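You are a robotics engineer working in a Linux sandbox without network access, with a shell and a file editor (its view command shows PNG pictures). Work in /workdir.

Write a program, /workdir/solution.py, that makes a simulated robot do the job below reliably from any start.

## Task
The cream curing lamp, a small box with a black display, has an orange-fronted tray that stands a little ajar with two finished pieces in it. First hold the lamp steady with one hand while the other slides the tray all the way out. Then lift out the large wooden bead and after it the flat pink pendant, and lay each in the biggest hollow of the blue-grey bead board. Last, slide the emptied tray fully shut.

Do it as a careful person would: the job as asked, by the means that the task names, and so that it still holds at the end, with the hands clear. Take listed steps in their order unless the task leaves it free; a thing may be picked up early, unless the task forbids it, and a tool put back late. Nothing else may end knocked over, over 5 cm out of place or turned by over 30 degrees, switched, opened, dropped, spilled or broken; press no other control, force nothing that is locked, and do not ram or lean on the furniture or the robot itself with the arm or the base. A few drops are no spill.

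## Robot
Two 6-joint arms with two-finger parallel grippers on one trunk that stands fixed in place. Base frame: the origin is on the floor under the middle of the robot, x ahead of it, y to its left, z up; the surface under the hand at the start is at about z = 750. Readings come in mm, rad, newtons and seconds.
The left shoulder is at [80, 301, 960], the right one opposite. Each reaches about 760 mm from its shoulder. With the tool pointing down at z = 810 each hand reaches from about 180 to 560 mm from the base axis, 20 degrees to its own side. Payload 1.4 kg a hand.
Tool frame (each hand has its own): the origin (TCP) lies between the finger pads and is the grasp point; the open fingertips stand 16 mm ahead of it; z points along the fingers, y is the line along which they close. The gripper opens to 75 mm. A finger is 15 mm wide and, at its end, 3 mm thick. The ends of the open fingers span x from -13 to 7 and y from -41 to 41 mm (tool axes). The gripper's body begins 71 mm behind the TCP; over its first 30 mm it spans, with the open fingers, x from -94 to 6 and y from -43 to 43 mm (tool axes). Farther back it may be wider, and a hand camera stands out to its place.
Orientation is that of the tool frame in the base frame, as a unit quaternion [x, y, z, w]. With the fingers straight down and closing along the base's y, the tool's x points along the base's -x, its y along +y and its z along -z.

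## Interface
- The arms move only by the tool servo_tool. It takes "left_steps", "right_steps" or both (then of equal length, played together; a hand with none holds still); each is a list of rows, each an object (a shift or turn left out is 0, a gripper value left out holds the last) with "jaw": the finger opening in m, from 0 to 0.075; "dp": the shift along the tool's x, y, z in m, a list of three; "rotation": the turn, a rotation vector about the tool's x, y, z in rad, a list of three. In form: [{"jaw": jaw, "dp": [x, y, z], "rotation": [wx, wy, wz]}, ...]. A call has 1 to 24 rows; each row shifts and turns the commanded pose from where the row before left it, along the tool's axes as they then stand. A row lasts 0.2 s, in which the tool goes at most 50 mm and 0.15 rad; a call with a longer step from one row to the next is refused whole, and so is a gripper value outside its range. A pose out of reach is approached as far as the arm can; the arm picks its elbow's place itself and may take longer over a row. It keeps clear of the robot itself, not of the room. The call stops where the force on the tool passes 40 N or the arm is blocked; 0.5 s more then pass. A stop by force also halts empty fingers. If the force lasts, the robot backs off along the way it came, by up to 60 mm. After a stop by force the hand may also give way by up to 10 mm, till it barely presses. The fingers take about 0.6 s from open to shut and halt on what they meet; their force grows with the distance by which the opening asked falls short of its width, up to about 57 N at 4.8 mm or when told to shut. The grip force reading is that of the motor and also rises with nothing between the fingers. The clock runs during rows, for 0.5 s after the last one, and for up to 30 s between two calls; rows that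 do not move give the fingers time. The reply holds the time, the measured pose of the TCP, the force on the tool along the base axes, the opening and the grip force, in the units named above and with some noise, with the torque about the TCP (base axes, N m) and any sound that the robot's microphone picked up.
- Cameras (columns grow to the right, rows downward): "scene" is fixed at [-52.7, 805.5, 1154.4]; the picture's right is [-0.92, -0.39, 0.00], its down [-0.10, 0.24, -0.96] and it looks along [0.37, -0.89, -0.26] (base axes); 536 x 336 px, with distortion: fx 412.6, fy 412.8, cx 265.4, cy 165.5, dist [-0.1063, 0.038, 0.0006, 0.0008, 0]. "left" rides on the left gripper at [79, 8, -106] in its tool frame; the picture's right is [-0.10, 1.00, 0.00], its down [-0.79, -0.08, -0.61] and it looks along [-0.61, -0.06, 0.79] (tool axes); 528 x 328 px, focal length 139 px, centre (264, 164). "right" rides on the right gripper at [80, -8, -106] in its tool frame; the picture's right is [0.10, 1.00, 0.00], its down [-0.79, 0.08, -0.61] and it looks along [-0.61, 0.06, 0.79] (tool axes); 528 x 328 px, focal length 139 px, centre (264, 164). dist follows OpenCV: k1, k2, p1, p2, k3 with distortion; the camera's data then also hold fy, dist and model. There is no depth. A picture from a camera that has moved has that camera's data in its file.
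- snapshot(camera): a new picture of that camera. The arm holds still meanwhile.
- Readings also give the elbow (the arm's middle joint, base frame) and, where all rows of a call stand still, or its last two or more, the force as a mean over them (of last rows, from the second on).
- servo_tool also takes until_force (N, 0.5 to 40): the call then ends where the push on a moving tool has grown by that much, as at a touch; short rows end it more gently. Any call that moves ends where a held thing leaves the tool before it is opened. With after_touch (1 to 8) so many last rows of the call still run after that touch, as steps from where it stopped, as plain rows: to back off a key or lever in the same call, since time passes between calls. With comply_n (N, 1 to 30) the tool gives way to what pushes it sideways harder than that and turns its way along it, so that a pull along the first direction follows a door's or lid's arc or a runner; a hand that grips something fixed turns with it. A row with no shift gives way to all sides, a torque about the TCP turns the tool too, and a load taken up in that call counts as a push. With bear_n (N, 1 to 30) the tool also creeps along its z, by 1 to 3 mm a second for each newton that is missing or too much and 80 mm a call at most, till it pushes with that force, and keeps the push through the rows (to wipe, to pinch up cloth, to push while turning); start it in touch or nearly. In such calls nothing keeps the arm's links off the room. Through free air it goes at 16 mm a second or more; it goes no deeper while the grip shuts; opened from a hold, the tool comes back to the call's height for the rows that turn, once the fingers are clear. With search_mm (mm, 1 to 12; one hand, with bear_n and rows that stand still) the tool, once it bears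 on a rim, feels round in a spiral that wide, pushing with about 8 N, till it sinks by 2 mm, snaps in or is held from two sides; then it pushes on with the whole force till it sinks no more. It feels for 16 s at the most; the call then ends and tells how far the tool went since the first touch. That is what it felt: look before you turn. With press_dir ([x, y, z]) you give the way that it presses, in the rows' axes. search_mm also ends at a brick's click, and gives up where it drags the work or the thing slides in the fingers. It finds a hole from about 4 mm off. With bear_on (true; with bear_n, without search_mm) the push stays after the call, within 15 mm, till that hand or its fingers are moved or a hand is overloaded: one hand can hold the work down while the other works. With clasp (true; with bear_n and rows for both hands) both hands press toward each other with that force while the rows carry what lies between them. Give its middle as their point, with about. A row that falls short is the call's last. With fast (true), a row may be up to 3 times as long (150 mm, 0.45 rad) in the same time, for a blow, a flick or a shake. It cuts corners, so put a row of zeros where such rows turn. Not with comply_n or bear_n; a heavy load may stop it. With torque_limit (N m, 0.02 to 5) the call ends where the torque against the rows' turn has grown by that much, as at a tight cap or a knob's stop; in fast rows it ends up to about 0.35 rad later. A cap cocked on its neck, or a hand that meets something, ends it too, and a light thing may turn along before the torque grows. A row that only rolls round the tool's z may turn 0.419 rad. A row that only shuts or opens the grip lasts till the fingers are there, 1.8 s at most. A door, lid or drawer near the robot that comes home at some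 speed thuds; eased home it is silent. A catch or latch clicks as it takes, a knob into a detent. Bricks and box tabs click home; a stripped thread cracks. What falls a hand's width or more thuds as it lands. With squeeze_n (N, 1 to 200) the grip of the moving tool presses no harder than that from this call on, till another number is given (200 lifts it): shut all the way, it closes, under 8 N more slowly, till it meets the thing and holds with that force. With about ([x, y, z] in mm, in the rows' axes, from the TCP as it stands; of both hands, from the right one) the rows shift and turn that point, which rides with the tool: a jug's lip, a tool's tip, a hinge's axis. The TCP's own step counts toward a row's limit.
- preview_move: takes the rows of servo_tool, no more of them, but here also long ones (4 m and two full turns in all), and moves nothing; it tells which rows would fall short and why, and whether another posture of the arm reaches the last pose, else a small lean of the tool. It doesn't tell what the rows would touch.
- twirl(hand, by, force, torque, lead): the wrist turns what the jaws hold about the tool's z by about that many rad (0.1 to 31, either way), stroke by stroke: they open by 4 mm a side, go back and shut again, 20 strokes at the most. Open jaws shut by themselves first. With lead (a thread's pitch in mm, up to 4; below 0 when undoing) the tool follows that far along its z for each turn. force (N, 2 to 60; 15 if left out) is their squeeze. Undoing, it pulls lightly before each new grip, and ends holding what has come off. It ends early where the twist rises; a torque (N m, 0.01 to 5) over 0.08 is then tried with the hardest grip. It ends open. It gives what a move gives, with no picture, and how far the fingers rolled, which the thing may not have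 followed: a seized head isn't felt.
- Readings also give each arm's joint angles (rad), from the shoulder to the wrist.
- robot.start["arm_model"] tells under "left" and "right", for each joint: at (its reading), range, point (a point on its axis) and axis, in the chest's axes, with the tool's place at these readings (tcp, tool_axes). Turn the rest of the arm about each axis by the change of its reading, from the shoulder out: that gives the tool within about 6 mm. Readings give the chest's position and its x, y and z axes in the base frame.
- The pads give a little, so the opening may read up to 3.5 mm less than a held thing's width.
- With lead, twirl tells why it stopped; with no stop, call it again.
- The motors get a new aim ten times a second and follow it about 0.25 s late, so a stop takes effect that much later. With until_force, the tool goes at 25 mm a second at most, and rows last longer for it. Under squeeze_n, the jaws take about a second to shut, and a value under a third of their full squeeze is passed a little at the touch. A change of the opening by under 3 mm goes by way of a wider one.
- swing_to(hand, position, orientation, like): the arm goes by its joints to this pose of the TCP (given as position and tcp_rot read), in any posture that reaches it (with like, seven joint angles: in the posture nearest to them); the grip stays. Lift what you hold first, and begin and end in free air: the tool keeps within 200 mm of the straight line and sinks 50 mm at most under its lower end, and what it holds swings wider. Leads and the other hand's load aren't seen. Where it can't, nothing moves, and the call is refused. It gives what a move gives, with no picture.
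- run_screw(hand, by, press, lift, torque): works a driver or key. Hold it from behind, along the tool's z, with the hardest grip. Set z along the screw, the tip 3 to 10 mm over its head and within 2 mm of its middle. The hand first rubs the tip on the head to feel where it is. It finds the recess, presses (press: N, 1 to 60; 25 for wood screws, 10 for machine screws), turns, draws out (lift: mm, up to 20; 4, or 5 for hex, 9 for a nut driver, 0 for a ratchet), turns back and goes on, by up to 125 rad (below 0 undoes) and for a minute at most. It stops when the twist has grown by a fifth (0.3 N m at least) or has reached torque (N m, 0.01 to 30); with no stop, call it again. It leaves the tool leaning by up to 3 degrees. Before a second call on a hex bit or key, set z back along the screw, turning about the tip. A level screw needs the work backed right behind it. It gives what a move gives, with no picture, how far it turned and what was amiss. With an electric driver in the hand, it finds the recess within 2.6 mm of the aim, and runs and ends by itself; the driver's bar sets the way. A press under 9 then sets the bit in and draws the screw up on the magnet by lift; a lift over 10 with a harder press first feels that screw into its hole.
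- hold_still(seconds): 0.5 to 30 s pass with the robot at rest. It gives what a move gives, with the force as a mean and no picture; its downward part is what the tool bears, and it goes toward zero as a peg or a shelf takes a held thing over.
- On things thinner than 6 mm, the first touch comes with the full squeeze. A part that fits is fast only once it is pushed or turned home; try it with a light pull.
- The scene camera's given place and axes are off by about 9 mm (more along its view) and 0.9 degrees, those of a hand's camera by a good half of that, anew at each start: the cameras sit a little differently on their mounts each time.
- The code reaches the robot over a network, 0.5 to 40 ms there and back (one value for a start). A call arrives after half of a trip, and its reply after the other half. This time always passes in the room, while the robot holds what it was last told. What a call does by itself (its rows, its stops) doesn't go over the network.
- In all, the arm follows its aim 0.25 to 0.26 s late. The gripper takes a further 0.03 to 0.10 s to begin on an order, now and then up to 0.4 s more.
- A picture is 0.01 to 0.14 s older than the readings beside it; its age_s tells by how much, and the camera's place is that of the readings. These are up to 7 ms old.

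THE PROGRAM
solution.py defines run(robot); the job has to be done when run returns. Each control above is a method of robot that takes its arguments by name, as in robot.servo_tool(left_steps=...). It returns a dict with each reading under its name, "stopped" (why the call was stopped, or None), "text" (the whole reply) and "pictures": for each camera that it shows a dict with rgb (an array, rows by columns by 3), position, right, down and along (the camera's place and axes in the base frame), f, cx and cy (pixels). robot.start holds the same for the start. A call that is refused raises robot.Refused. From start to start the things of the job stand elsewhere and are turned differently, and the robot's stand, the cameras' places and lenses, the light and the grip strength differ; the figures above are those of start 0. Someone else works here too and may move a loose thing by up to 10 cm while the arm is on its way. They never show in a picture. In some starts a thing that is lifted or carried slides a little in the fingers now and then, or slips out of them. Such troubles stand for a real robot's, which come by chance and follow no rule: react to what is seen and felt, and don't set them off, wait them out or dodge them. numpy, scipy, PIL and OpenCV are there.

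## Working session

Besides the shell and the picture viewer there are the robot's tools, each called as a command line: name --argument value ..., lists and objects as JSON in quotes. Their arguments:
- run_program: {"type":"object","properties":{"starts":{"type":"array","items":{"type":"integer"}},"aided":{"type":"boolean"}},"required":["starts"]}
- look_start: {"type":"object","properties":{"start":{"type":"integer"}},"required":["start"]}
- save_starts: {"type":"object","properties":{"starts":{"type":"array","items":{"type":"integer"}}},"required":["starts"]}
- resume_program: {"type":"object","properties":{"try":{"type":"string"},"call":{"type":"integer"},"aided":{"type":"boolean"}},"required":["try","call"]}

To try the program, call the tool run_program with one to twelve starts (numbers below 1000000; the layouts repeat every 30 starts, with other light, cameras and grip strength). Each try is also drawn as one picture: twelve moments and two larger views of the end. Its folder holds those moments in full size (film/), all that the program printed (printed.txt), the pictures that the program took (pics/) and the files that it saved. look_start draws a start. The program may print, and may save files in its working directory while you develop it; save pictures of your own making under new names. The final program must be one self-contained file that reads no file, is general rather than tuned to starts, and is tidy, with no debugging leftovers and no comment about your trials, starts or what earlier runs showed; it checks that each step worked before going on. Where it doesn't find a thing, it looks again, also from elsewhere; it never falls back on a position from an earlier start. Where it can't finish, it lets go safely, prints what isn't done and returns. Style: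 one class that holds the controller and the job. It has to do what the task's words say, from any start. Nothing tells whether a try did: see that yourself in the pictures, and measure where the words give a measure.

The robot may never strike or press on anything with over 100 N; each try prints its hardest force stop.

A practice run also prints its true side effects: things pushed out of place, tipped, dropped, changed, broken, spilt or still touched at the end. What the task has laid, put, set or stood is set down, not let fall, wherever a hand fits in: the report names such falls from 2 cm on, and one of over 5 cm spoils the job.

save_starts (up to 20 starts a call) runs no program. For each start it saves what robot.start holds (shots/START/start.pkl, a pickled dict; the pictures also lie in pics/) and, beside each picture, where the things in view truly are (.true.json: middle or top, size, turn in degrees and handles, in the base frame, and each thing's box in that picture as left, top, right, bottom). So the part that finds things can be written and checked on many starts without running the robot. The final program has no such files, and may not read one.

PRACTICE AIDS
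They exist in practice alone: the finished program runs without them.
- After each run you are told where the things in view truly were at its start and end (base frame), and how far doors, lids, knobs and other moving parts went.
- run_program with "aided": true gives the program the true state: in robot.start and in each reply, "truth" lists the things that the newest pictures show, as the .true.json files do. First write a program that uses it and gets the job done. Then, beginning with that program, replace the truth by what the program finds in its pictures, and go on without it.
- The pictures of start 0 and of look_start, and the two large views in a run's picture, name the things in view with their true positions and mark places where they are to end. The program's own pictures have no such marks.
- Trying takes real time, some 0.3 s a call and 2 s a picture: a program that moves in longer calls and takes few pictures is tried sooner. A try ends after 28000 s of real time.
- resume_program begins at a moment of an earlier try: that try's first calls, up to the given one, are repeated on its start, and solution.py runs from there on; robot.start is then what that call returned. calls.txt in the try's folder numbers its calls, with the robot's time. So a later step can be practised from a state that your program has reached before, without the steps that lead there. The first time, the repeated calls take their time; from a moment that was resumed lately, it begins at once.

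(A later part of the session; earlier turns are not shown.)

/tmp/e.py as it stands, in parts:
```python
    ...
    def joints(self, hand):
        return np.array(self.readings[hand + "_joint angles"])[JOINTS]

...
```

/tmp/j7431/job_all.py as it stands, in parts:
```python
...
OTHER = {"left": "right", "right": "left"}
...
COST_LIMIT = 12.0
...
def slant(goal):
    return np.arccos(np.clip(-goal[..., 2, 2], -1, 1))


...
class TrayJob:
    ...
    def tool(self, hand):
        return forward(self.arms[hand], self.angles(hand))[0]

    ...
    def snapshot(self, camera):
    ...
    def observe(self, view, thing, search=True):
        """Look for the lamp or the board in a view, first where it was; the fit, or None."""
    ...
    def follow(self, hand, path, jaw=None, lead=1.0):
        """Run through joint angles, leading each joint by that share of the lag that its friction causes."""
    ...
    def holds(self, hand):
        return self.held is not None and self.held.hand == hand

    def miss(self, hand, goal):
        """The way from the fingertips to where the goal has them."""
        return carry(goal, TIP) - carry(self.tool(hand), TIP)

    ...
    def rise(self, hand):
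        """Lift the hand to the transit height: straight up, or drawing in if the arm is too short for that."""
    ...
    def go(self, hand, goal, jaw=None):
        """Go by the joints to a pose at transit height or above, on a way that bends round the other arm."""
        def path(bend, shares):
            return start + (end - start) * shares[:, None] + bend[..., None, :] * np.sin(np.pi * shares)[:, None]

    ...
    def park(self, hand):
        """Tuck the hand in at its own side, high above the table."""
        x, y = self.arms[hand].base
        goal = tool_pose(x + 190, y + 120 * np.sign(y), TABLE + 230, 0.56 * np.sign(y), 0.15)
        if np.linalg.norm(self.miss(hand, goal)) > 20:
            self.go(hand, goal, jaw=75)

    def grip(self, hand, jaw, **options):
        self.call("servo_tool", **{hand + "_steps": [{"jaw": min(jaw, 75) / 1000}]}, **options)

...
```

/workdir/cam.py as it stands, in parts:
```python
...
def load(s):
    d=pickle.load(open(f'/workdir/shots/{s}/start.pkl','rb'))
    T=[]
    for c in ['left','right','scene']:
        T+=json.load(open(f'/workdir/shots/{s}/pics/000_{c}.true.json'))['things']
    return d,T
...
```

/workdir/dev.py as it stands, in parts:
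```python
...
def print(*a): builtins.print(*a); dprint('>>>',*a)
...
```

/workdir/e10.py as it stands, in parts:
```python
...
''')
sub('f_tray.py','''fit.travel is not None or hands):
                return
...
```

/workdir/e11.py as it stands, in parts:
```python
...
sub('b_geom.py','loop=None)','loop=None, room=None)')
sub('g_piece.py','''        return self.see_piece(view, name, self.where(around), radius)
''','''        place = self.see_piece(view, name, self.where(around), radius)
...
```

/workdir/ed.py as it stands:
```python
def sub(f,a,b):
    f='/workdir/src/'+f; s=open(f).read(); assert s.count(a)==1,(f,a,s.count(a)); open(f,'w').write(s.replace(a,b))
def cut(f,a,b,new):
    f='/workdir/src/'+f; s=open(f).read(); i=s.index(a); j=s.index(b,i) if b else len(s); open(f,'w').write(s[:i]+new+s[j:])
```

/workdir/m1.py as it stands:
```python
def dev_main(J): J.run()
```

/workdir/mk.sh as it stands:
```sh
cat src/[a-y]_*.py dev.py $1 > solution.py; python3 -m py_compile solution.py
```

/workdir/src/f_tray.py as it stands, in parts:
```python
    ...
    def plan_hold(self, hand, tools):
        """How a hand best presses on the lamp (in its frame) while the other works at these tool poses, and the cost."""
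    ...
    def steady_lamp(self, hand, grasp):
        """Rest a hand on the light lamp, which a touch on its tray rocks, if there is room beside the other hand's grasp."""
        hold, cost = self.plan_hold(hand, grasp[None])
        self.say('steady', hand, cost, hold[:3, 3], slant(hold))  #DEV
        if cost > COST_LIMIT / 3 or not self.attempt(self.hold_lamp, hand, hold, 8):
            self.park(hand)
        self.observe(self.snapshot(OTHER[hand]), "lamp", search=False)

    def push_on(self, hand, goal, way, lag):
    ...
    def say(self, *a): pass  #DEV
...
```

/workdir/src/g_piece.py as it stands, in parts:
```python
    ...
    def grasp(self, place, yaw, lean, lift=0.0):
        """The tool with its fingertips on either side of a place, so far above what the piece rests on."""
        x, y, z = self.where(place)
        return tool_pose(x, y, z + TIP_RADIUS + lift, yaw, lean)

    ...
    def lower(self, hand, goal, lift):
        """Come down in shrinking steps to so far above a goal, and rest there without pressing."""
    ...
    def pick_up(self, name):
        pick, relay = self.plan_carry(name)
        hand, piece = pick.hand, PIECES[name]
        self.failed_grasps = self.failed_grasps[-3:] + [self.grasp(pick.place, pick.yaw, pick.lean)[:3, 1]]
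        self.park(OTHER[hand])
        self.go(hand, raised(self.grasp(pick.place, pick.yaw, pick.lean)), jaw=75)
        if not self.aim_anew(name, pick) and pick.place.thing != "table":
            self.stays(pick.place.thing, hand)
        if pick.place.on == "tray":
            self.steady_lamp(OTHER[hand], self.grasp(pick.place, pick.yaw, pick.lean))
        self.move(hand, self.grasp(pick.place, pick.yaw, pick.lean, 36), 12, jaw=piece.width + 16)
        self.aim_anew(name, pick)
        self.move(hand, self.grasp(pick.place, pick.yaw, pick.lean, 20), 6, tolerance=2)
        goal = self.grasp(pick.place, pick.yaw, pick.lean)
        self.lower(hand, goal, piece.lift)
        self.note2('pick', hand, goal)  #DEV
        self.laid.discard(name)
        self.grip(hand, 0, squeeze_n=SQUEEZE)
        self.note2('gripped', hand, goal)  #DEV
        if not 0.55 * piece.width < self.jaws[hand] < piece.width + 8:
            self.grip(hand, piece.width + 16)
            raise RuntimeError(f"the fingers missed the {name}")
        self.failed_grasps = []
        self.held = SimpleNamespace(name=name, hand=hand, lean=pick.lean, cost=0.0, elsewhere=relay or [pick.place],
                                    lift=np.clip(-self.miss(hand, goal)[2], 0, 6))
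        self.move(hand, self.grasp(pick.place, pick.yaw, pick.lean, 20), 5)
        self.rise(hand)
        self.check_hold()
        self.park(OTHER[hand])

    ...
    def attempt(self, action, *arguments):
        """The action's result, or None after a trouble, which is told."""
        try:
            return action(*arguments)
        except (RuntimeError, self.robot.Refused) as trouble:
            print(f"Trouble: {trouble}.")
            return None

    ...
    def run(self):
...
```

```bash
cd /workdir && python3 - <<'E'
from ed import *
sub('f_tray.py','''        """Rest a hand on the light lamp, which a touch on its tray rocks, if there is room beside the other hand's grasp."""
        hold, cost = self.plan_hold(hand, grasp[None])
        self.say('steady', hand, cost, hold[:3, 3], slant(hold))  #DEV
        if cost > COST_LIMIT / 3 or not self.attempt(self.hold_lamp, hand, hold, 8):
            self.park(hand)
        self.observe(self.snapshot(OTHER[hand]), "lamp", search=False)
''','''        """Rest a hand on the lamp if there is room beside the other hand's grasp; true in that case."""
        hold, cost = self.plan_hold(hand, grasp[None])
        self.say('steady', hand, cost, hold[:3, 3], slant(hold))  #DEV
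        steady = cost < COST_LIMIT / 3 and self.attempt(self.hold_lamp, hand, hold, 8)
        if not steady:
            self.park(hand)
        self.observe(self.snapshot(OTHER[hand]), "lamp", search=False)
        return steady
''')
sub('g_piece.py','''        if pick.place.on == "tray":
            self.steady_lamp(OTHER[hand], self.grasp(pick.place, pick.yaw, pick.lean))
''','''        # A touch on the tray's floor rocks the light lamp: steady that, or else grip higher at the first try.
        steady = pick.place.on != "tray" or self.steady_lamp(OTHER[hand], self.grasp(pick.place, pick.yaw, pick.lean))
        lift = piece.lift if steady or len(self.failed_grasps) > 1 else piece.lift + 0.7
''')
sub('g_piece.py','''        self.lower(hand, goal, piece.lift)
''','''        self.lower(hand, goal, lift)
''')
E
sh mk.sh m1.py && echo built; cat > res.sh <<'E'
# brief result of runs: troubles and stops
for d in runs/$1_*; do echo "== ${d#runs/} $(python3 - <<P
import pickle
l=pickle.load(open('$d/log.pkl','rb')); print(len(l))
P
)"; grep ">>>\|!!" $d/dev.txt | cut -c1-170; done
E
```

```text
built
```

```bash
cd /workdir && grep -h "" /dev/null; for d in runs/01[7-9]* runs/02* runs/03*; do [ -f $d/dev.txt ] && grep -H ">>> Trouble" $d/dev.txt | sed 's#runs/##; s#/dev.txt:>>> Trouble##' | cut -c1-150; done | sort | uniq -c | grep -v "start13\|start22\|start5:" | head -60
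```

```text
      1 017_start0: the pendant slipped out of the fingers.
      1 017_start0: the right arm could not follow its way.
      1 017_start0: the right hand was stopped: stopped in row 3 (right hand): the held thing left the tool; the commanded pose is now the measured one.
      8 018_start6: no hand can bring the pendant to the hollow.
      3 018_start6: the pendant was not found.
      1 018_start8: the pendant is no longer where it was.
      1 018_start9: the pendant slipped out of the fingers.
      1 018_start9: the right hand was stopped: stopped in row 8 (right hand): the held thing left the tool; the commanded pose is now the measured one.
      2 019_start14: the board is not to be seen where it was.
      1 019_start18: the fingers missed the pendant.
      2 020_start14: the board is not to be seen where it was.
     12 020_start21: the fingers missed the pendant.
      2 020_start25: the bead is no longer where it was.
     12 029_start21: the bead is no longer where it was.
      1 029_start25: the fingers missed the pendant.
      1 029_start25: the hand does not rest on the lamp.
      1 029_start28: the left arm could not follow its way.
```

```bash
cd /workdir && cat > m3.py <<'E'
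def dev_main(J):
    done=set(); follow=J.follow; go=J.go; st={'go':False}
    rng=np.random.default_rng(int(abs(J.joints['left'].sum())*1e4)+1)
    def go2(hand,goal,jaw=None):
        J.rise(hand); st['go']=True
        try: go(hand,goal,jaw)
        finally: st['go']=False
    def follow2(hand,path,jaw=None,lead=1.0):
        if st['go'] and J.holds(hand) and J.held.name not in done:
            done.add(J.held.name); f=rng.uniform(0.1,0.8)
            follow(hand,path[:max(int(len(path)*f),1)])
            J.say('DROP',J.held.name,f,J.tool(hand)[:3,3])
            J.grip(hand,45); J.grip(hand,0); J.command[hand]=None
            raise RuntimeError('dev drop')
        follow(hand,path,jaw,lead)
    J.go=go2; J.follow=follow2
    J.run()
E
sh mk.sh m3.py && echo ok
```

```text
ok
```

run_program --starts '[100,101,104,106,109,120]' --aided true

```text
start 100: the program ran to its end; ended at 351 s after 192 calls; force stops 0; side effects: none; picture: runs/034_start100/film.png
truly, at the start (base frame, mm): uv resin lamp middle [416.0, -58.0, 790.0], turned -123.0 degrees; uv lamp tray middle [381.0, -35.0, 768.0], slid to 20.0 (shut 0.0, open 95.0); large wooden bead middle [393.0, -17.0, 771.0], turned -123.0 degrees; near bead board big well top [298.0, -399.0, 754.0], turned 36.0 degrees; resin pendant middle [377.0, -50.0, 766.0], turned -123.0 degrees; uv lamp start key middle [369.0, -75.0, 829.0], slid to -0.0 (shut 0.0, open 2.0); clear elastic spool middle [415.0, -392.0, 770.0], turned 36.0 degrees; uv resin lamp cord middle [541.0, -57.0, 779.0]; near bead board middle [325.0, -435.0, 757.0], turned 36.0 degrees; uv resin lamp plug middle [608.0, -84.0, 771.0], turned -135.0 degrees; white triangle scoop middle [273.0, -525.0, 770.0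], turned -118.0 degrees; metal bangle middle [626.0, -187.0, 753.0], turned -135.0 degrees; hair claw jaw middle [213.0, -602.0, 767.0], turned to -0.0 degrees (shut 0.0, open 38.0); pouch drawstring middle [282.0, -611.0, 753.0]; resin pendant middle [684.0, -112.0, 752.0], turned -105.0 degrees; orange segment hair claw middle [215.0, -601.0, 757.0], turned -135.0 degrees
truly, at the end (base frame, mm): uv resin lamp middle [416.0, -58.0, 790.0], turned -123.0 degrees; uv lamp tray middle [397.0, -46.0, 768.0], slid to -0.0 (shut 0.0, open 95.0); large wooden bead middle [284.0, -412.0, 761.0], turned -72.0 degrees; near bead board big well top [298.0, -399.0, 754.0], turned 36.0 degrees; resin pendant middle [317.0, -391.0, 756.0], turned -156.0 degrees; near bead board middle [325.0, -435.0, 757.0], turned 36.0 degrees; white triangle scoop middle [273.0, -525.0, 770.0], turned -118.0 degrees; clear elastic spool middle [415.0, -392.0, 770.0], turned 36.0 degrees; hair claw jaw middle [213.0, -602.0, 767.0], turned to -0.0 degrees (shut 0.0, open 38.0); orange segment hair claw middle [215.0, -601.0, 757.0], turned -135.0 degrees; cotton drawstring pouch middle [214.0, -614.0, 752.0], its own corners [[204.0, -537.0, 756.0], [136.0, -608.0, 756.0], [215.0, -687.0, 750.0], [281.0, -627.0, 752.0]], 100% lying open; lid middle [92.0, -693.0, 815.0], turned -135.0 degrees; pouch drawstring middle [195.0, -684.0, 752.0]; jar of blue pony beads middle [92.0, -693.0, 784.0], turned -135.0 degrees; uv lamp start key middle [369.0, -75.0, 829.0], slid to -0.0 (shut 0.0, open 2.0); lid middle [39.0, -746.0, 815.0], turned -135.0 degrees
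truly, parts that move: uv lamp tray slides from 0 (shut) to 95 (open) mm: 20 at the start, -0 to 95 on the way, -0 at the end; uv lamp start key slides from 0 (shut) to 2 (open) mm: -0 at the start, -0 to -0 on the way, -0 at the end; hair claw jaw turns from 0 (shut) to 38 (open) degrees: -0 at the start, -0 to -0 on the way, -0 at the end; tweezer arm turns from 0 (shut) to 8 (open) degrees: -0 at the start, -0 to -0 on the way, -0 at the end; cleaner lid turns from 0 (shut) to 102 (open) degrees: -0 at the start, -0 to -0 on the way, -0 at the end; cleaner start key slides from 0 (shut) to 2 (open) mm: -0 at the start, -0 to -0 on the way, -0 at the end
Trouble: dev drop.
Trouble: the bead slipped out of the fingers.
Trouble: the right hand was stopped: stopped in row 8 (right hand): the held thing left the tool; the commanded pose is now the measured one.
Trouble: the bead slipped out of the fingers.
Trouble: dev drop.
Trouble: the pendant slipped out of the fingers.
The job is done.

start 101: the program ran to its end; ended at 374 s after 199 calls; force stops 0; side effects: pendant was dropped, not set down; resin pendant was let fall 8 cm into its place; picture: runs/034_start101/film.png
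truly, at the start (base frame, mm): uv resin lamp middle [300.0, 155.0, 790.0], turned -13.0 degrees; uv lamp tray middle [290.0, 114.0, 768.0], slid to 20.0 (shut 0.0, open 95.0); large wooden bead middle [269.0, 119.0, 771.0], turned -13.0 degrees; near bead board big well top [507.0, -82.0, 754.0], turned -14.0 degrees; resin pendant middle [306.0, 116.0, 766.0], turned -13.0 degrees; uv lamp start key middle [332.0, 117.0, 829.0], slid to -0.0 (shut 0.0, open 2.0); uv resin lamp cord middle [322.0, 261.0, 771.0]; uv resin lamp plug middle [440.0, 270.0, 771.0], turned -90.0 degrees; metal bangle middle [525.0, 210.0, 753.0], turned -90.0 degrees; white triangle scoop middle [395.0, -144.0, 770.0], turned -167.0 degrees; resin pendant middle [513.0, 304.0, 752.0], turned -60.0 degrees; resin pendant middle [523.0, 339.0, 752.0], turned -85.0 degrees; near bead board middle [497.0, -125.0, 757.0], turned -14.0 degrees; cleaner start key middle [675.0, 208.0, 801.0], slid to -0.0 (shut 0.0, open 2.0); clear elastic spool middle [588.0, -166.0, 770.0], turned -14.0 degrees; cleaner lid middle [759.0, 250.0, 858.0], turned to -0.0 degrees (shut 0.0, open 102.0)
truly, at the end (base frame, mm): uv resin lamp middle [300.0, 155.0, 790.0], turned -13.0 degrees; uv lamp tray middle [295.0, 133.0, 768.0], slid to -0.0 (shut 0.0, open 95.0); large wooden bead middle [473.0, -79.0, 761.0], turned -64.0 degrees; near bead board big well top [508.0, -81.0, 754.0], turned -14.0 degrees; resin pendant middle [530.0, -84.0, 756.0], turned -54.0 degrees; uv resin lamp cord middle [322.0, 261.0, 771.0]; uv resin lamp plug middle [440.0, 270.0, 771.0], turned -90.0 degrees; lid middle [505.0, -525.0, 815.0], turned -90.0 degrees; jar of blue pony beads middle [505.0, -525.0, 784.0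], turned -90.0 degrees; uv lamp start key middle [332.0, 116.0, 829.0], slid to -0.0 (shut 0.0, open 2.0); lid middle [505.0, -600.0, 815.0], turned -90.0 degrees; hair claw jaw middle [526.0, -376.0, 767.0], turned to -0.0 degrees (shut 0.0, open 38.0); resin pendant middle [523.0, 339.0, 752.0], turned -85.0 degrees; orange segment hair claw middle [527.0, -373.0, 757.0], turned -90.0 degrees; resin pendant middle [513.0, 304.0, 752.0], turned -60.0 degrees; cotton drawstring pouch middle [535.0, -383.0, 752.0], its own corners [[474.0, -336.0, 756.0], [476.0, -434.0, 756.0], [587.0, -434.0, 750.0], [592.0, -345.0, 752.0]], 100% lying open
truly, parts that move: uv lamp tray slides from 0 (shut) to 95 (open) mm: 20 at the start, -0 to 95 on the way, -0 at the end; uv lamp start key slides from 0 (shut) to 2 (open) mm: -0 at the start, -0 to -0 on the way, -0 at the end; cleaner start key slides from 0 (shut) to 2 (open) mm: -0 at the start, -0 to -0 on the way, -0 at the end; cleaner lid turns from 0 (shut) to 102 (open) degrees: -0 at the start, -0 to -0 on the way, -0 at the end; dial turns from 0 (shut) to 355 (open) degrees: 0 at the start, 0 to 0 on the way, 0 at the end; hair claw jaw turns from 0 (shut) to 38 (open) degrees: -0 at the start, -0 to -0 on the way, -0 at the end; tweezer arm turns from 0 (shut) to 8 (open) degrees: -0 at the start, -0 to -0 on the way, -0 at the end
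Trouble: dev drop.
Trouble: the bead slipped out of the fingers.
Trouble: dev drop.
Trouble: the pendant slipped out of the fingers.
Trouble: the fingers missed the pendant.
The job is done.

start 104: the program ran to its end; ended at 408 s after 220 calls; force stops 0; side effects: none; picture: runs/034_start104/film.png
truly, at the start (base frame, mm): uv resin lamp middle [536.0, 115.0, 790.0], turned -59.0 degrees; uv lamp tray middle [499.0, 93.0, 768.0], slid to 20.0 (shut 0.0, open 95.0); large wooden bead middle [488.0, 112.0, 771.0], turned -59.0 degrees; near bead board big well top [630.0, -165.0, 754.0], turned -126.0 degrees; resin pendant middle [511.0, 83.0, 766.0], turned -59.0 degrees; uv lamp start key middle [530.0, 65.0, 829.0], slid to -0.0 (shut 0.0, open 2.0); clear elastic spool middle [521.0, -207.0, 770.0], turned -126.0 degrees; hair claw jaw middle [425.0, -320.0, 767.0], turned to -0.0 degrees (shut 0.0, open 38.0); lid middle [304.0, -410.0, 815.0], turned -135.0 degrees; orange segment hair claw middle [427.0, -318.0, 757.0], turned -135.0 degrees; cotton drawstring pouch middle [426.0, -331.0, 752.0], its own corners [[416.0, -254.0, 756.0], [348.0, -325.0, 756.0], [427.0, -404.0, 750.0], [493.0, -344.0, 752.0]], 100% lying open; jar of blue pony beads middle [304.0, -410.0, 784.0], turned -135.0 degrees; near bead board middle [594.0, -139.0, 757.0], turned -126.0 degrees; lid middle [251.0, -463.0, 815.0], turned -135.0 degrees; pouch drawstring middle [494.0, -328.0, 753.0]; white triangle scoop middle [615.0, -37.0, 770.0], turned 80.0 degrees
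truly, at the end (base frame, mm): uv resin lamp middle [536.0, 115.0, 790.0], turned -59.0 degrees; uv lamp tray middle [517.0, 103.0, 768.0], slid to -0.0 (shut 0.0, open 95.0); large wooden bead middle [608.0, -190.0, 761.0], turned -49.0 degrees; near bead board big well top [630.0, -164.0, 754.0], turned -126.0 degrees; resin pendant middle [646.0, -146.0, 756.0], turned -48.0 degrees; lid middle [251.0, -463.0, 815.0], turned -135.0 degrees; lid middle [304.0, -410.0, 815.0], turned -135.0 degrees; jar of lilac round beads middle [251.0, -463.0, 784.0], turned -135.0 degrees; jar of blue pony beads middle [304.0, -410.0, 784.0], turned -135.0 degrees; teaspoon middle [318.0, -481.0, 757.0], turned -131.0 degrees; kitchen scale middle [184.0, -629.0, 759.0], turned -135.0 degrees; hair claw jaw middle [425.0, -320.0, 767.0], turned to -0.0 degrees (shut 0.0, open 38.0); kitchen scale tare button middle [84.0, -607.0, 769.0], slid to -0.0 (shut 0.0, open 2.0); cotton drawstring pouch middle [426.0, -331.0, 752.0], its own corners [[416.0, -254.0, 756.0], [348.0, -325.0, 756.0], [427.0, -404.0, 750.0], [493.0, -344.0, 752.0]], 100% lying open; orange segment hair claw middle [427.0, -318.0, 757.0], turned -135.0 degrees; jade bead strand middle [431.0, -616.0, 760.0]
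truly, parts that move: uv lamp tray slides from 0 (shut) to 95 (open) mm: 20 at the start, -0 to 95 on the way, -0 at the end; uv lamp start key slides from 0 (shut) to 2 (open) mm: -0 at the start, -0 to -0 on the way, -0 at the end; hair claw jaw turns from 0 (shut) to 38 (open) degrees: -0 at the start, -0 to -0 on the way, -0 at the end; cleaner start key slides from 0 (shut) to 2 (open) mm: -0 at the start, -0 to -0 on the way, -0 at the end; tweezer arm turns from 0 (shut) to 8 (open) degrees: -0 at the start, -0 to -0 on the way, -0 at the end; kitchen scale tare button slides from 0 (shut) to 2 (open) mm: -0 at the start, -0 to -0 on the way, -0 at the end
Trouble: dev drop.
Trouble: the bead slipped out of the fingers.
Trouble: dev drop.
Trouble: the pendant slipped out of the fingers.
The job is done.

start 106: the program ran to its end; ended at 481 s after 241 calls; force stops 0; side effects: none; picture: runs/034_start106/film.png
truly, at the start (base frame, mm): uv resin lamp middle [569.0, 121.0, 790.0], turned -87.0 degrees; uv lamp tray middle [527.0, 119.0, 768.0], slid to 20.0 (shut 0.0, open 95.0); near bead board big well top [462.0, -266.0, 754.0], turned 129.0 degrees; resin pendant middle [533.0, 104.0, 766.0], turned -87.0 degrees; clear elastic spool middle [448.0, -150.0, 770.0], turned 129.0 degrees; near bead board middle [496.0, -237.0, 757.0], turned 129.0 degrees; uv lamp start key middle [541.0, 80.0, 829.0], slid to -0.0 (shut 0.0, open 2.0); hair claw jaw middle [425.0, -390.0, 767.0], turned to -0.0 degrees (shut 0.0, open 38.0); orange segment hair claw middle [427.0, -389.0, 757.0], turned -135.0 degrees; cotton drawstring pouch middle [426.0, -402.0, 752.0], its own corners [[416.0, -325.0, 756.0], [348.0, -396.0, 756.0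], [427.0, -475.0, 750.0], [494.0, -415.0, 752.0]], 100% lying open; white triangle scoop middle [589.0, -283.0, 770.0], turned -24.0 degrees; lid middle [304.0, -481.0, 815.0], turned -135.0 degrees; pouch drawstring middle [494.0, -399.0, 753.0]; jar of blue pony beads middle [304.0, -481.0, 784.0], turned -135.0 degrees; pouch drawstring middle [407.0, -472.0, 752.0]
truly, at the end (base frame, mm): uv resin lamp middle [569.0, 121.0, 790.0], turned -87.0 degrees; uv lamp tray middle [547.0, 120.0, 768.0], slid to -0.0 (shut 0.0, open 95.0); large wooden bead middle [470.0, -282.0, 763.0], turned 3.0 degrees; near bead board big well top [462.0, -266.0, 754.0], turned 129.0 degrees; resin pendant middle [452.0, -253.0, 756.0], turned -123.0 degrees; lid middle [304.0, -481.0, 815.0], turned -135.0 degrees; lid middle [251.0, -534.0, 815.0], turned -135.0 degrees; jar of blue pony beads middle [304.0, -481.0, 784.0], turned -135.0 degrees; jar of lilac round beads middle [251.0, -534.0, 784.0], turned -135.0 degrees; teaspoon middle [318.0, -551.0, 757.0], turned -131.0 degrees; hair claw jaw middle [425.0, -390.0, 767.0], turned to -0.0 degrees (shut 0.0, open 38.0); cotton drawstring pouch middle [426.0, -402.0, 752.0], its own corners [[416.0, -325.0, 756.0], [348.0, -396.0, 756.0], [427.0, -475.0, 750.0], [494.0, -415.0, 752.0]], 100% lying open; orange segment hair claw middle [427.0, -389.0, 757.0], turned -135.0 degrees; pouch drawstring middle [494.0, -399.0, 753.0]; kitchen scale middle [184.0, -700.0, 759.0], turned -135.0 degrees; kitchen scale tare button middle [84.0, -678.0, 769.0], slid to -0.0 (shut 0.0, open 2.0)
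truly, parts that move: uv lamp tray slides from 0 (shut) to 95 (open) mm: 20 at the start, -0 to 95 on the way, -0 at the end; uv lamp start key slides from 0 (shut) to 2 (open) mm: -0 at the start, -0 to -0 on the way, -0 at the end; hair claw jaw turns from 0 (shut) to 38 (open) degrees: -0 at the start, -0 to -0 on the way, -0 at the end; cleaner start key slides from 0 (shut) to 2 (open) mm: -0 at the start, -0 to -0 on the way, -0 at the end; kitchen scale tare button slides from 0 (shut) to 2 (open) mm: -0 at the start, -0 to -0 on the way, -0 at the end
Trouble: dev drop.
Trouble: the bead slipped out of the fingers.
Trouble: dev drop.
Trouble: the pendant slipped out of the fingers.
The job is done.

start 109: the program ran to its end; ended at 1167 s after 510 calls; force stops 0; side effects: wood bead was dropped, not set down; large wooden bead was let fall 8 cm into its place; picture: runs/034_start109/film.png
truly, at the start (base frame, mm): uv resin lamp middle [534.0, 114.0, 790.0], turned -89.0 degrees; uv lamp tray middle [492.0, 113.0, 768.0], slid to 20.0 (shut 0.0, open 95.0); large wooden bead middle [492.0, 135.0, 771.0], turned -89.0 degrees; near bead board big well top [458.0, -164.0, 754.0], turned 40.0 degrees; resin pendant middle [497.0, 98.0, 766.0], turned -89.0 degrees; uv lamp start key middle [504.0, 74.0, 829.0], slid to -0.0 (shut 0.0, open 2.0); near bead board middle [487.0, -199.0, 757.0], turned 40.0 degrees; white triangle scoop middle [442.0, -292.0, 770.0], turned -114.0 degrees; clear elastic spool middle [574.0, -149.0, 770.0], turned 40.0 degrees; uv resin lamp cord middle [659.0, 180.0, 770.0]; hair claw jaw middle [354.0, -390.0, 767.0], turned to -0.0 degrees (shut 0.0, open 38.0); orange segment hair claw middle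 [356.0, -389.0, 757.0], turned -135.0 degrees; cotton drawstring pouch middle [355.0, -402.0, 752.0], its own corners [[346.0, -325.0, 756.0], [277.0, -396.0, 756.0], [356.0, -475.0, 750.0], [423.0, -415.0, 752.0]], 100% lying open; pouch drawstring middle [423.0, -399.0, 753.0]
truly, at the end (base frame, mm): uv resin lamp middle [534.0, 114.0, 790.0], turned -89.0 degrees; uv lamp tray middle [417.0, 112.0, 768.0], slid to 95.0 (shut 0.0, open 95.0); large wooden bead middle [475.0, 94.0, 773.0], turned -134.0 degrees; near bead board big well top [458.0, -164.0, 754.0], turned 40.0 degrees; resin pendant middle [423.0, 97.0, 766.0], turned -89.0 degrees; lid middle [233.0, -481.0, 815.0], turned -135.0 degrees; lid middle [180.0, -534.0, 815.0], turned -135.0 degrees; jar of blue pony beads middle [233.0, -481.0, 784.0], turned -135.0 degrees; hair claw jaw middle [354.0, -390.0, 767.0], turned to -0.0 degrees (shut 0.0, open 38.0); jar of lilac round beads middle [180.0, -534.0, 784.0], turned -135.0 degrees; cotton drawstring pouch middle [355.0, -402.0, 752.0], its own corners [[346.0, -325.0, 756.0], [277.0, -396.0, 756.0], [356.0, -475.0, 750.0], [423.0, -415.0, 752.0]], 100% lying open; orange segment hair claw middle [356.0, -389.0, 757.0], turned -135.0 degrees; pouch drawstring middle [336.0, -472.0, 752.0]; teaspoon middle [248.0, -551.0, 757.0], turned -131.0 degrees; pouch drawstring middle [423.0, -399.0, 753.0]; white triangle scoop middle [442.0, -292.0, 770.0], turned -114.0 degrees
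truly, parts that move: uv lamp tray slides from 0 (shut) to 95 (open) mm: 20 at the start, 20 to 95 on the way, 95 at the end; uv lamp start key slides from 0 (shut) to 2 (open) mm: -0 at the start, -0 to -0 on the way, -0 at the end; hair claw jaw turns from 0 (shut) to 38 (open) degrees: -0 at the start, -0 to -0 on the way, -0 at the end; tweezer arm turns from 0 (shut) to 8 (open) degrees: -0 at the start, -0 to -0 on the way, -0 at the end; cleaner start key slides from 0 (shut) to 2 (open) mm: -0 at the start, -0 to -0 on the way, -0 at the end; cleaner lid turns from 0 (shut) to 102 (open) degrees: -0 at the start, -0 to -0 on the way, -0 at the end
Trouble: dev drop.
Trouble: the bead slipped out of the fingers.
Trouble: the bead was not found.
Trouble: the left hand does not settle at its goal.
Trouble: the bead was not found.
Trouble: the bead was not found.
Trouble: the bead was not found.
Trouble: no hand can bring the bead to the hollow.
Trouble: the bead was not found.
Trouble: no hand can bring the bead to the hollow.
Trouble: no hand can bring the bead to the hollow.
Trouble: no hand can bring the bead to the hollow.
Trouble: the bead was not found.
Not done: lay the bead in the big hollow; lay the pendant in the big hollow; shut the tray; see that the bead still lies in the big hollow; see that the pendant still lies in the big hollow.

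start 120: the program ran to its end; ended at 811 s after 431 calls; force stops 0; side effects: scoop was pushed out of place; picture: runs/034_start120/film.png
truly, at the start (base frame, mm): uv resin lamp middle [414.0, 198.0, 790.0], turned -105.0 degrees; uv lamp tray middle [374.0, 209.0, 768.0], slid to 20.0 (shut 0.0, open 95.0); large wooden bead middle [379.0, 230.0, 771.0], turned -106.0 degrees; near bead board big well top [577.0, -124.0, 754.0], turned -109.0 degrees; resin pendant middle [375.0, 193.0, 766.0], turned -106.0 degrees; uv lamp start key middle [375.0, 167.0, 829.0], slid to -0.0 (shut 0.0, open 2.0); uv resin lamp plug middle [488.0, 317.0, 771.0], turned -94.0 degrees; uv resin lamp cord middle [481.0, 290.0, 763.0]; white triangle scoop middle [526.0, -6.0, 770.0], turned 97.0 degrees; clear elastic spool middle [485.0, -196.0, 770.0], turned -110.0 degrees; near bead board middle [535.0, -109.0, 757.0], turned -109.0 degrees; metal bangle middle [575.0, 260.0, 753.0], turned -90.0 degrees; resin pendant middle [563.0, 354.0, 752.0], turned -60.0 degrees; resin pendant middle [573.0, 389.0, 752.0], turned -85.0 degrees
truly, at the end (base frame, mm): uv resin lamp middle [414.0, 198.0, 790.0], turned -106.0 degrees; uv lamp tray middle [393.0, 204.0, 768.0], slid to -0.0 (shut 0.0, open 95.0); large wooden bead middle [569.0, -137.0, 764.0], turned -162.0 degrees; near bead board big well top [584.0, -117.0, 754.0], turned -112.0 degrees; resin pendant middle [589.0, -101.0, 756.0], turned 115.0 degrees; uv lamp start key middle [375.0, 167.0, 829.0], slid to -0.0 (shut 0.0, open 2.0); uv resin lamp plug middle [488.0, 317.0, 771.0], turned -94.0 degrees; uv resin lamp cord middle [481.0, 290.0, 763.0]; lid middle [555.0, -475.0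, 815.0], turned -90.0 degrees; resin pendant middle [563.0, 354.0, 752.0], turned -60.0 degrees; lid middle [555.0, -550.0, 815.0], turned -90.0 degrees; resin pendant middle [573.0, 389.0, 752.0], turned -85.0 degrees; jar of blue pony beads middle [555.0, -475.0, 784.0], turned -90.0 degrees; jar of lilac round beads middle [555.0, -550.0, 784.0], turned -90.0 degrees; clear elastic spool middle [488.0, -186.0, 770.0], turned -113.0 degrees; metal bangle middle [575.0, 260.0, 753.0], turned -90.0 degrees
truly, parts that move: uv lamp tray slides from 0 (shut) to 95 (open) mm: 20 at the start, -0 to 95 on the way, -0 at the end; uv lamp start key slides from 0 (shut) to 2 (open) mm: -0 at the start, -0 to -0 on the way, -0 at the end; dial turns from 0 (shut) to 355 (open) degrees: 0 at the start, 0 to 0 on the way, 0 at the end; hair claw jaw turns from 0 (shut) to 38 (open) degrees: -0 at the start, -0 to -0 on the way, -0 at the end; cleaner start key slides from 0 (shut) to 2 (open) mm: -0 at the start, -0 to -0 on the way, -0 at the end; cleaner lid turns from 0 (shut) to 102 (open) degrees: -0 at the start, -0 to -0 on the way, -0 at the end; tweezer arm turns from 0 (shut) to 8 (open) degrees: -0 at the start, -0 to -0 on the way, -0 at the end
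Trouble: dev drop.
Trouble: the bead slipped out of the fingers.
Trouble: the fingers missed the bead.
Trouble: the fingers missed the bead.
Trouble: the right hand does not settle at its goal.
Trouble: the bead has come down on something.
Trouble: the bead has come down on something.
Trouble: the bead has come down on something.
Trouble: the bead has come down on something.
Trouble: the bead has come down on something.
Trouble: the fingers missed the pendant.
Trouble: dev drop.
Trouble: the pendant slipped out of the fingers.
The job is done.
```

```bash
cd /workdir && cat > br.sh <<'E'
# run, from log index, to log index
grep -v " see \|lower \|bend\|relay\|steady" runs/$1/dev.txt | sed "s/ \['.*//; s/miss(lamp axes)/m/" | awk -v a=$2 -v b=$3 '{ if (match($0,/^\[[0-9]+/)) i=substr($0,2,RLENGTH-1)+0; if (i>=a && i<=b) print }' | cut -c1-150
E
sh br.sh 034_start101 150 400; echo; sh br.sh 034_start120 80 520
```

```text
[153 t184] piece right bead big hollow [-31.7  41.    4. ] loop None err [-2.1  1.4 -6.7] 1
[154 t184] piece right pendant tray [ 21.8 -86.7  14. ] loop 90.0 err [-4.8 -1.8 -1.4] 1
[155 t184] carry right 2.0 1.7 0.5 []
[158 t190] piece right pendant tray [ 21.4 -83.   14. ] loop 90.0 err [-4.5  2.1 -1.3] 1
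[165 t198] hold left m [-0.3  0.1  2.6] F [0.1 0.1 8.3] slant 13.2 w 0.0
[171 t200] piece right pendant tray [ 21.7 -84.5  14. ] loop 90.0 err [-4.1 -0.4 -1.3] 1
[178 t208] pick right m [-1.  -0.6 -1.6] F [-0.5  0.2 -0. ] slant 28.6 w 43.4
[180 t210] gripped right m [-1.2 -1.1 -1.8] F [0.2 0.  0.3] slant 28.6 w 25.5
[186 t221] DROP pendant 0.8 [493.4 -48.4 870.6]
>>> Trouble: dev drop.
>>> Trouble: the pendant slipped out of the fingers.
[196 t237] piece right bead big hollow [-32.8  40.9   4. ] loop None err [-2.8  0.2 -6.7] 1
[197 t237] piece right pendant big hollow [-18.9  61.2   4. ] loop 50.0 err [-4.6 -4.3 -8.8] 1
[198 t237] carry right 1.0 0.8 0.3 []
[203 t248] piece right pendant big hollow [-21.2  70.1   4. ] loop 50.0 err [-4.9  5.7 -8.8] 1
[207 t250] piece right pendant big hollow [-21.5  71.7   4. ] loop 50.0 err [-4.8  7.4 -8.8] 1
[218 t263] pick right m [-2.1 -1.2 -8.8] F [2.2 1.9 2.5] slant 17.2 w 43.4
[220 t266] gripped right m [-2.5 -1.1 -8.1] F [-4.2 -2.2  1.4] slant 17.2 w 0.0
>>> Trouble: the fingers missed the pendant.
[229 t277] piece right bead big hollow [-34.3  40.2   4. ] loop None err [-2.3  3.1 -6.7] 1
[230 t277] piece right pendant big hollow [-20.1  57.7   4. ] loop 220.0 err [-3.4  0.8 -1.7] 1
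[231 t277] carry right 2.1 1.9 0.3 []
[234 t280] piece right pendant big hollow [-17.5  57.5   4. ] loop 90.0 err [-0.2 -0.1 -1.8] 1
[238 t282] piece right pendant big hollow [-19.4  57.7   4. ] loop 240.0 err [-1.6  0.2 -2. ] 1
[245 t289] pick right m [ 0.1  0.6 -0. ] F [ 0.2 -0.9  0.4] slant 17.2 w 43.4
[247 t291] gripped right m [ 0.1  0.8 -0.4] F [-4.3 -3.7  0.5] slant 17.2 w 25.5
[259 t301] piece right bead big hollow [-35.2  39.2   4. ] loop None err [-2.1  2.4 -6.8] 1
[265 t307] lay right m [-0.4  0.2 -0.5] F [5.  3.8 1.3] slant 17.2 w 25.5
[274 t320] piece right bead big hollow [-37.4  39.8   4. ] loop None err [-4.6  4.  -6.7] 1
[275 t320] piece right pendant big hollow [18.7 45.5  4. ] loop 50.0 err [-5.7  1.5 -2. ] 1
[279 t323] shut plan 0.7 left [25.5 42.  -2.6 -0.2 -0.2  0.1 -0. ]
[279 t323] shut plan 0.6 right [23.5 36.7 -0.   0.   0.3 -0.1  0.2]
[286 t341] front right m [0.4 1.  0.8] F [-0.9  0.5  1.8] slant 27.3 w 0.0
[290 t350] leaned right m [ 0.4 -0.8  1.8] F [-1.3 -6.3  0.5] slant 16.2 w 0.0
[302 t364] piece right pendant big hollow [21.1 43.6  4. ] loop 50.0 err [-4.  -1.3 -1.9] 1
[303 t364] piece right bead big hollow [-34.6  37.8   4. ] loop None err [-2.6  1.  -6.6] 1
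[309 t367] piece right bead big hollow [-34.8  38.    4. ] loop None err [-2.8  1.  -6.7] 1
[310 t367] piece right pendant big hollow [21.  43.4  4. ] loop 50.0 err [-4.3 -1.7 -1.9] 1
>>> The job is done.

[86 t124] hold left m [ 0.2 -0.5 -0.2] F [ 0.  -5.7  4.7] slant 15.3 w 0.0
[94 t130] piece right bead tray [ -23.1 -116.9   14. ] loop None err [-2.5  7.6 -8.4] 1
[100 t135] pick right m [-0.   0.3 -5.3] F [1.8 0.4 0.8] slant 34.4 w 35.0
[102 t137] gripped right m [ 0.6  0.6 -5.6] F [0.6 0.  1.2] slant 34.4 w 18.2
[108 t150] DROP bead 0.7 [542.7  25.4 869.3]
>>> Trouble: dev drop.
>>> Trouble: the bead slipped out of the fingers.
[117 t161] piece right pendant -- []
[118 t161] piece right bead board top [-116.3  -38.6   12. ] loop None err [ 12.4  18.9 -10.8] 1
[119 t161] carry right 1.4 0.9 0.5 []
[123 t165] piece right bead board top [-117.9  -38.8   12. ] loop None err [ 12.6  21.8 -10.6] 1
[128 t170] piece right bead board top [-117.8  -38.3   12. ] loop None err [ 13.   21.5 -10.6] 1
[136 t177] pick right m [ 1.3 -0.4 -4.1] F [-5.9  6.2  1.6] slant 28.6 w 35.6
[138 t179] gripped right m [ 0.3  0.3 -3.5] F [ 1.6 -1.1 -0.2] slant 28.6 w 0.0
>>> Trouble: the fingers missed the bead.
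[148 t192] piece right pendant -- []
[149 t192] piece right bead --
[157 t206] piece left pendant tray [  18.2 -116.    14. ] loop 20.0 err [-5.5  6.  -3.8] 1
[158 t206] piece left bead table [458.7  26.9   0. ] loop None err [  6.7  11.9 -12. ] 1
[164 t210] piece left pendant tray [  17.1 -118.1   14. ] loop 40.0 err [-9.4  8.3 -4.1] 1
[165 t210] piece left bead table [459.   31.4   0. ] loop None err [  7.   16.4 -12. ] 1
[166 t210] carry right 6.5 5.8 0.4 []
[171 t224] piece right bead table [462.1  32.9   0. ] loop None err [ 10.1  17.9 -12. ] 1
[174 t226] piece right bead table [465.5  32.5   0. ] loop None err [ 13.5  17.5 -12. ] 1
[188 t244] pick right m [ 4.2 -3.1 -7.7] F [ 7.1 -6.3  2.6] slant 22.9 w 35.0
[190 t247] gripped right m [  4.9  -4.8 -14.2] F [ 2.5 -2.1  2.2] slant 22.9 w 0.8
>>> Trouble: the fingers missed the bead.
[199 t259] piece right pendant -- []
[200 t259] piece right bead table [465.6   0.8   0. ] loop None err [  4.6  13.8 -11. ] 1
[201 t259] carry right 8.0 7.0 0.5 []
[204 t264] piece right bead table [465.7   0.7   0. ] loop None err [  4.7  13.7 -11. ] 1
[207 t267] piece right bead table [468.3   1.3   0. ] loop None err [  7.3  14.3 -11. ] 1
[214 t273] pick right m [-0.5 -2.2 -4.6] F [-5.7  4.2 -1.6] slant 28.6 w 35.8
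[216 t279] gripped right m [ 0.4 -2.3 -5.3] F [ 2.5 -1.4  1.8] slant 28.6 w 16.8
[230 t292] piece right pendant -- []
>>> Trouble: the right hand does not settle at its goal.
[245 t314] piece left pendant -- []
[258 t329] piece right pendant -- []
[273 t344] lay right m [  2.8  -8.3 -12.8] F [ 0.8 -0.2  1.2] slant 28.6 w 16.2
>>> Trouble: the bead has come down on something.
[281 t360] piece left pendant -- []
[294 t375] piece right pendant -- []
[306 t387] lay right m [  1.6  -6.6 -15.9] F [-0.4  0.5  1.3] slant 28.6 w 15.2
>>> Trouble: the bead has come down on something.
[314 t403] piece left pendant -- []
[325 t417] piece right pendant -- []
[335 t428] lay right m [  1.9  -2.6 -16.3] F [0.  1.3 0.4] slant 28.6 w 15.2
>>> Trouble: the bead has come down on something.
[343 t444] piece left pendant -- []
[362 t458] piece right pendant -- []
[372 t470] lay right m [  1.3  -4.2 -16.6] F [ 2.3 -5.3 -0.2] slant 28.6 w 15.0
>>> Trouble: the bead has come down on something.
[380 t486] piece left pendant -- []
[393 t500] piece right pendant -- []
[403 t512] lay right m [  1.6  -3.7 -17.5] F [-2.6  5.1  0.5] slant 28.6 w 14.8
>>> Trouble: the bead has come down on something.
[415 t532] piece left pendant -- []
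[430 t546] piece right pendant -- []
[438 t553] lay right m [-0.6  1.2 -4. ] F [ 2.3 -2.8  0.6] slant 28.6 w 13.6
[447 t561] piece right pendant -- []
[448 t561] piece right bead big hollow [21.9 38.8  4. ] loop None err [11.6 24.4 -9.9] 1
[454 t569] piece left bead big hollow [28.3 43.7  4. ] loop None err [14.2 16.6 -9.8] 1
[455 t569] piece left pendant tray [  15.5 -116.3   14. ] loop 90.0 err [-9.8 10.3 -4.1] 1
[456 t569] carry right 6.6 6.0 0.5 []
[462 t581] piece right pendant tray [  16.3 -117.5   14. ] loop 90.0 err [-10.    9.5  -4.9] 1
[469 t591] hold left m [-0.2 -2.6 -1.2] F [-1.5  2.6  6.3] slant 12.2 w 0.0
[477 t598] piece right pendant tray [  12.3 -115.4   14. ] loop 0.0 err [-7.5 13.1 -4.9] 1
[487 t606] pick right m [ 3.3  0.8 -3.2] F [-5.8  1.5  0.1] slant 28.6 w 43.6
[489 t609] gripped right m [ 2.7  0.8 -3.1] F [ 9.7 -2.5  0.2] slant 28.6 w 0.0
>>> Trouble: the fingers missed the pendant.
[500 t626] piece left bead -- []
[501 t626] piece left pendant tray [  32.1 -123.6   14. ] loop 40.0 err [-5.1 13.9 -4.7] 1
[506 t633] carry right 8.2 7.3 0.5 []
[512 t647] piece right pendant tray [  33.2 -125.2   14. ] loop 30.0 err [-7.2 12.9 -5. ] 1
[520 t658] hold left m [ 0.1 -0.9 -0.9] F [0.8 0.4 5.5] slant 9.6 w 0.0
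```

View /workdir/runs/034_start120/film.png

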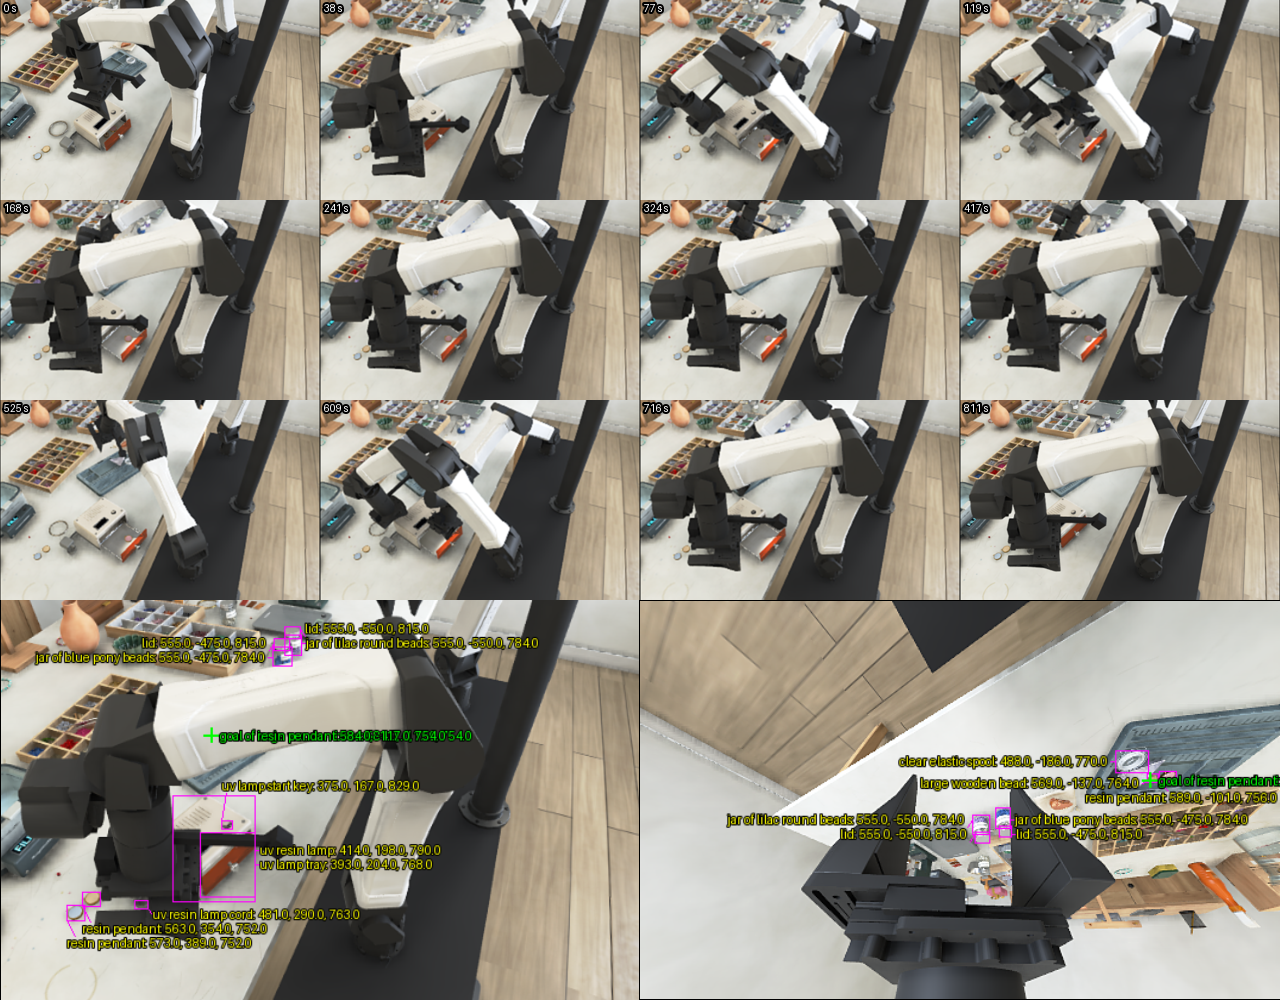

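```bash
cd /workdir && sh br.sh 034_start109 95 330 | grep -v "pendant" | head -50; python3 - <<'E'
import pickle,numpy as np
for run in ('018_start9','034_start100','017_start0'):
    log=pickle.load(open(f'runs/{run}/log.pkl','rb'))
    for i,(n,k,r) in enumerate(log):
        if isinstance(r,dict) and r.get('stopped') and 'left the tool' in r['stopped']:
            h='right' if 'right hand' in r['stopped'] else 'left'
            g=max(j for j in range(i) if log[j][0]=='note' and log[j][1]['tag']=='gripped')
            print(run,i,'grip at',log[g-1][2][h+'_position'],log[g-1][2]['time_s'],'slip at',r[h+'_position'],r['time_s'],[log[j][0] for j in range(g,i)])
E
```

```text
[95 t139] piece right bead tray [ -21.7 -116.8   14. ] loop None err [ 2.   1.1 -8.6] 1
[101 t144] pick right m [ 1.3 -1.1 -3.2] F [-2.1  1.1  0.3] slant 28.6 w 35.1
[103 t146] gripped right m [ 1.9 -1.8 -4.8] F [-2.5  1.6  0.6] slant 28.6 w 17.9
[110 t160] DROP bead 0.4 [462.4  61.1 875. ]
>>> Trouble: dev drop.
>>> Trouble: the bead slipped out of the fingers.
[120 t171] piece right bead --
[128 t183] piece left bead table [482.3  91.6   0. ] loop None err [  7.3  -3.4 -23. ] 1
[134 t188] piece left bead --
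[140 t191] piece left bead --
[149 t206] piece right bead --
[156 t212] piece right bead --
[164 t224] piece left bead --
[170 t228] piece left bead table [486.9  83.    0. ] loop None err [ 11.9 -12.  -23. ] 1
[177 t236] piece left bead --
[183 t239] piece left bead --
[190 t245] piece left bead table [491.7 107.9   0. ] loop None err [ 16.7  12.9 -23. ] 1
[197 t250] piece left bead --
[205 t262] piece left bead --
[212 t270] piece left bead --
[218 t274] piece left bead --
[225 t282] piece right bead --
[232 t290] piece right bead --
>>> Trouble: the bead was not found.
[240 t298] piece right bead --
[247 t305] piece right bead table [479.  102.4   0. ] loop None err [  4.    7.4 -23. ] 1
[255 t317] piece left bead --
[261 t320] piece left bead --
[269 t331] piece right bead --
[276 t337] piece right bead --
[285 t350] piece left bead --
[292 t360] piece left bead --
[298 t365] piece left bead --
[305 t371] piece left bead table [489.5 108.    0. ] loop None err [ 14.5  13.  -23. ] 1
[312 t376] piece left bead tray [ 19.  -61.5  14. ] loop None err [ -2.9  -3.  -12.2] 1
[317 t381] carry left 9.0 8.4 0.5 [380. -40.   0.]
[320 t386] piece left bead --
[328 t388] piece left bead --
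>>> Trouble: the left hand does not settle at its goal.
018_start9 126 grip at [298.8, 14.5, 782.6] 120.4 slip at [298.9, 13.3, 870.9] 125.1 ['note', 'servo_tool']
034_start100 152 grip at [556.4, -209.4, 771.0] 169.6 slip at [505.3, -279.6, 885.9] 175.9 ['note', 'servo_tool', 'servo_tool']
017_start0 138 grip at [304.4, 192.4, 771.9] 152.1 slip at [306.4, 192.7, 777.1] 153.1 ['note']
```

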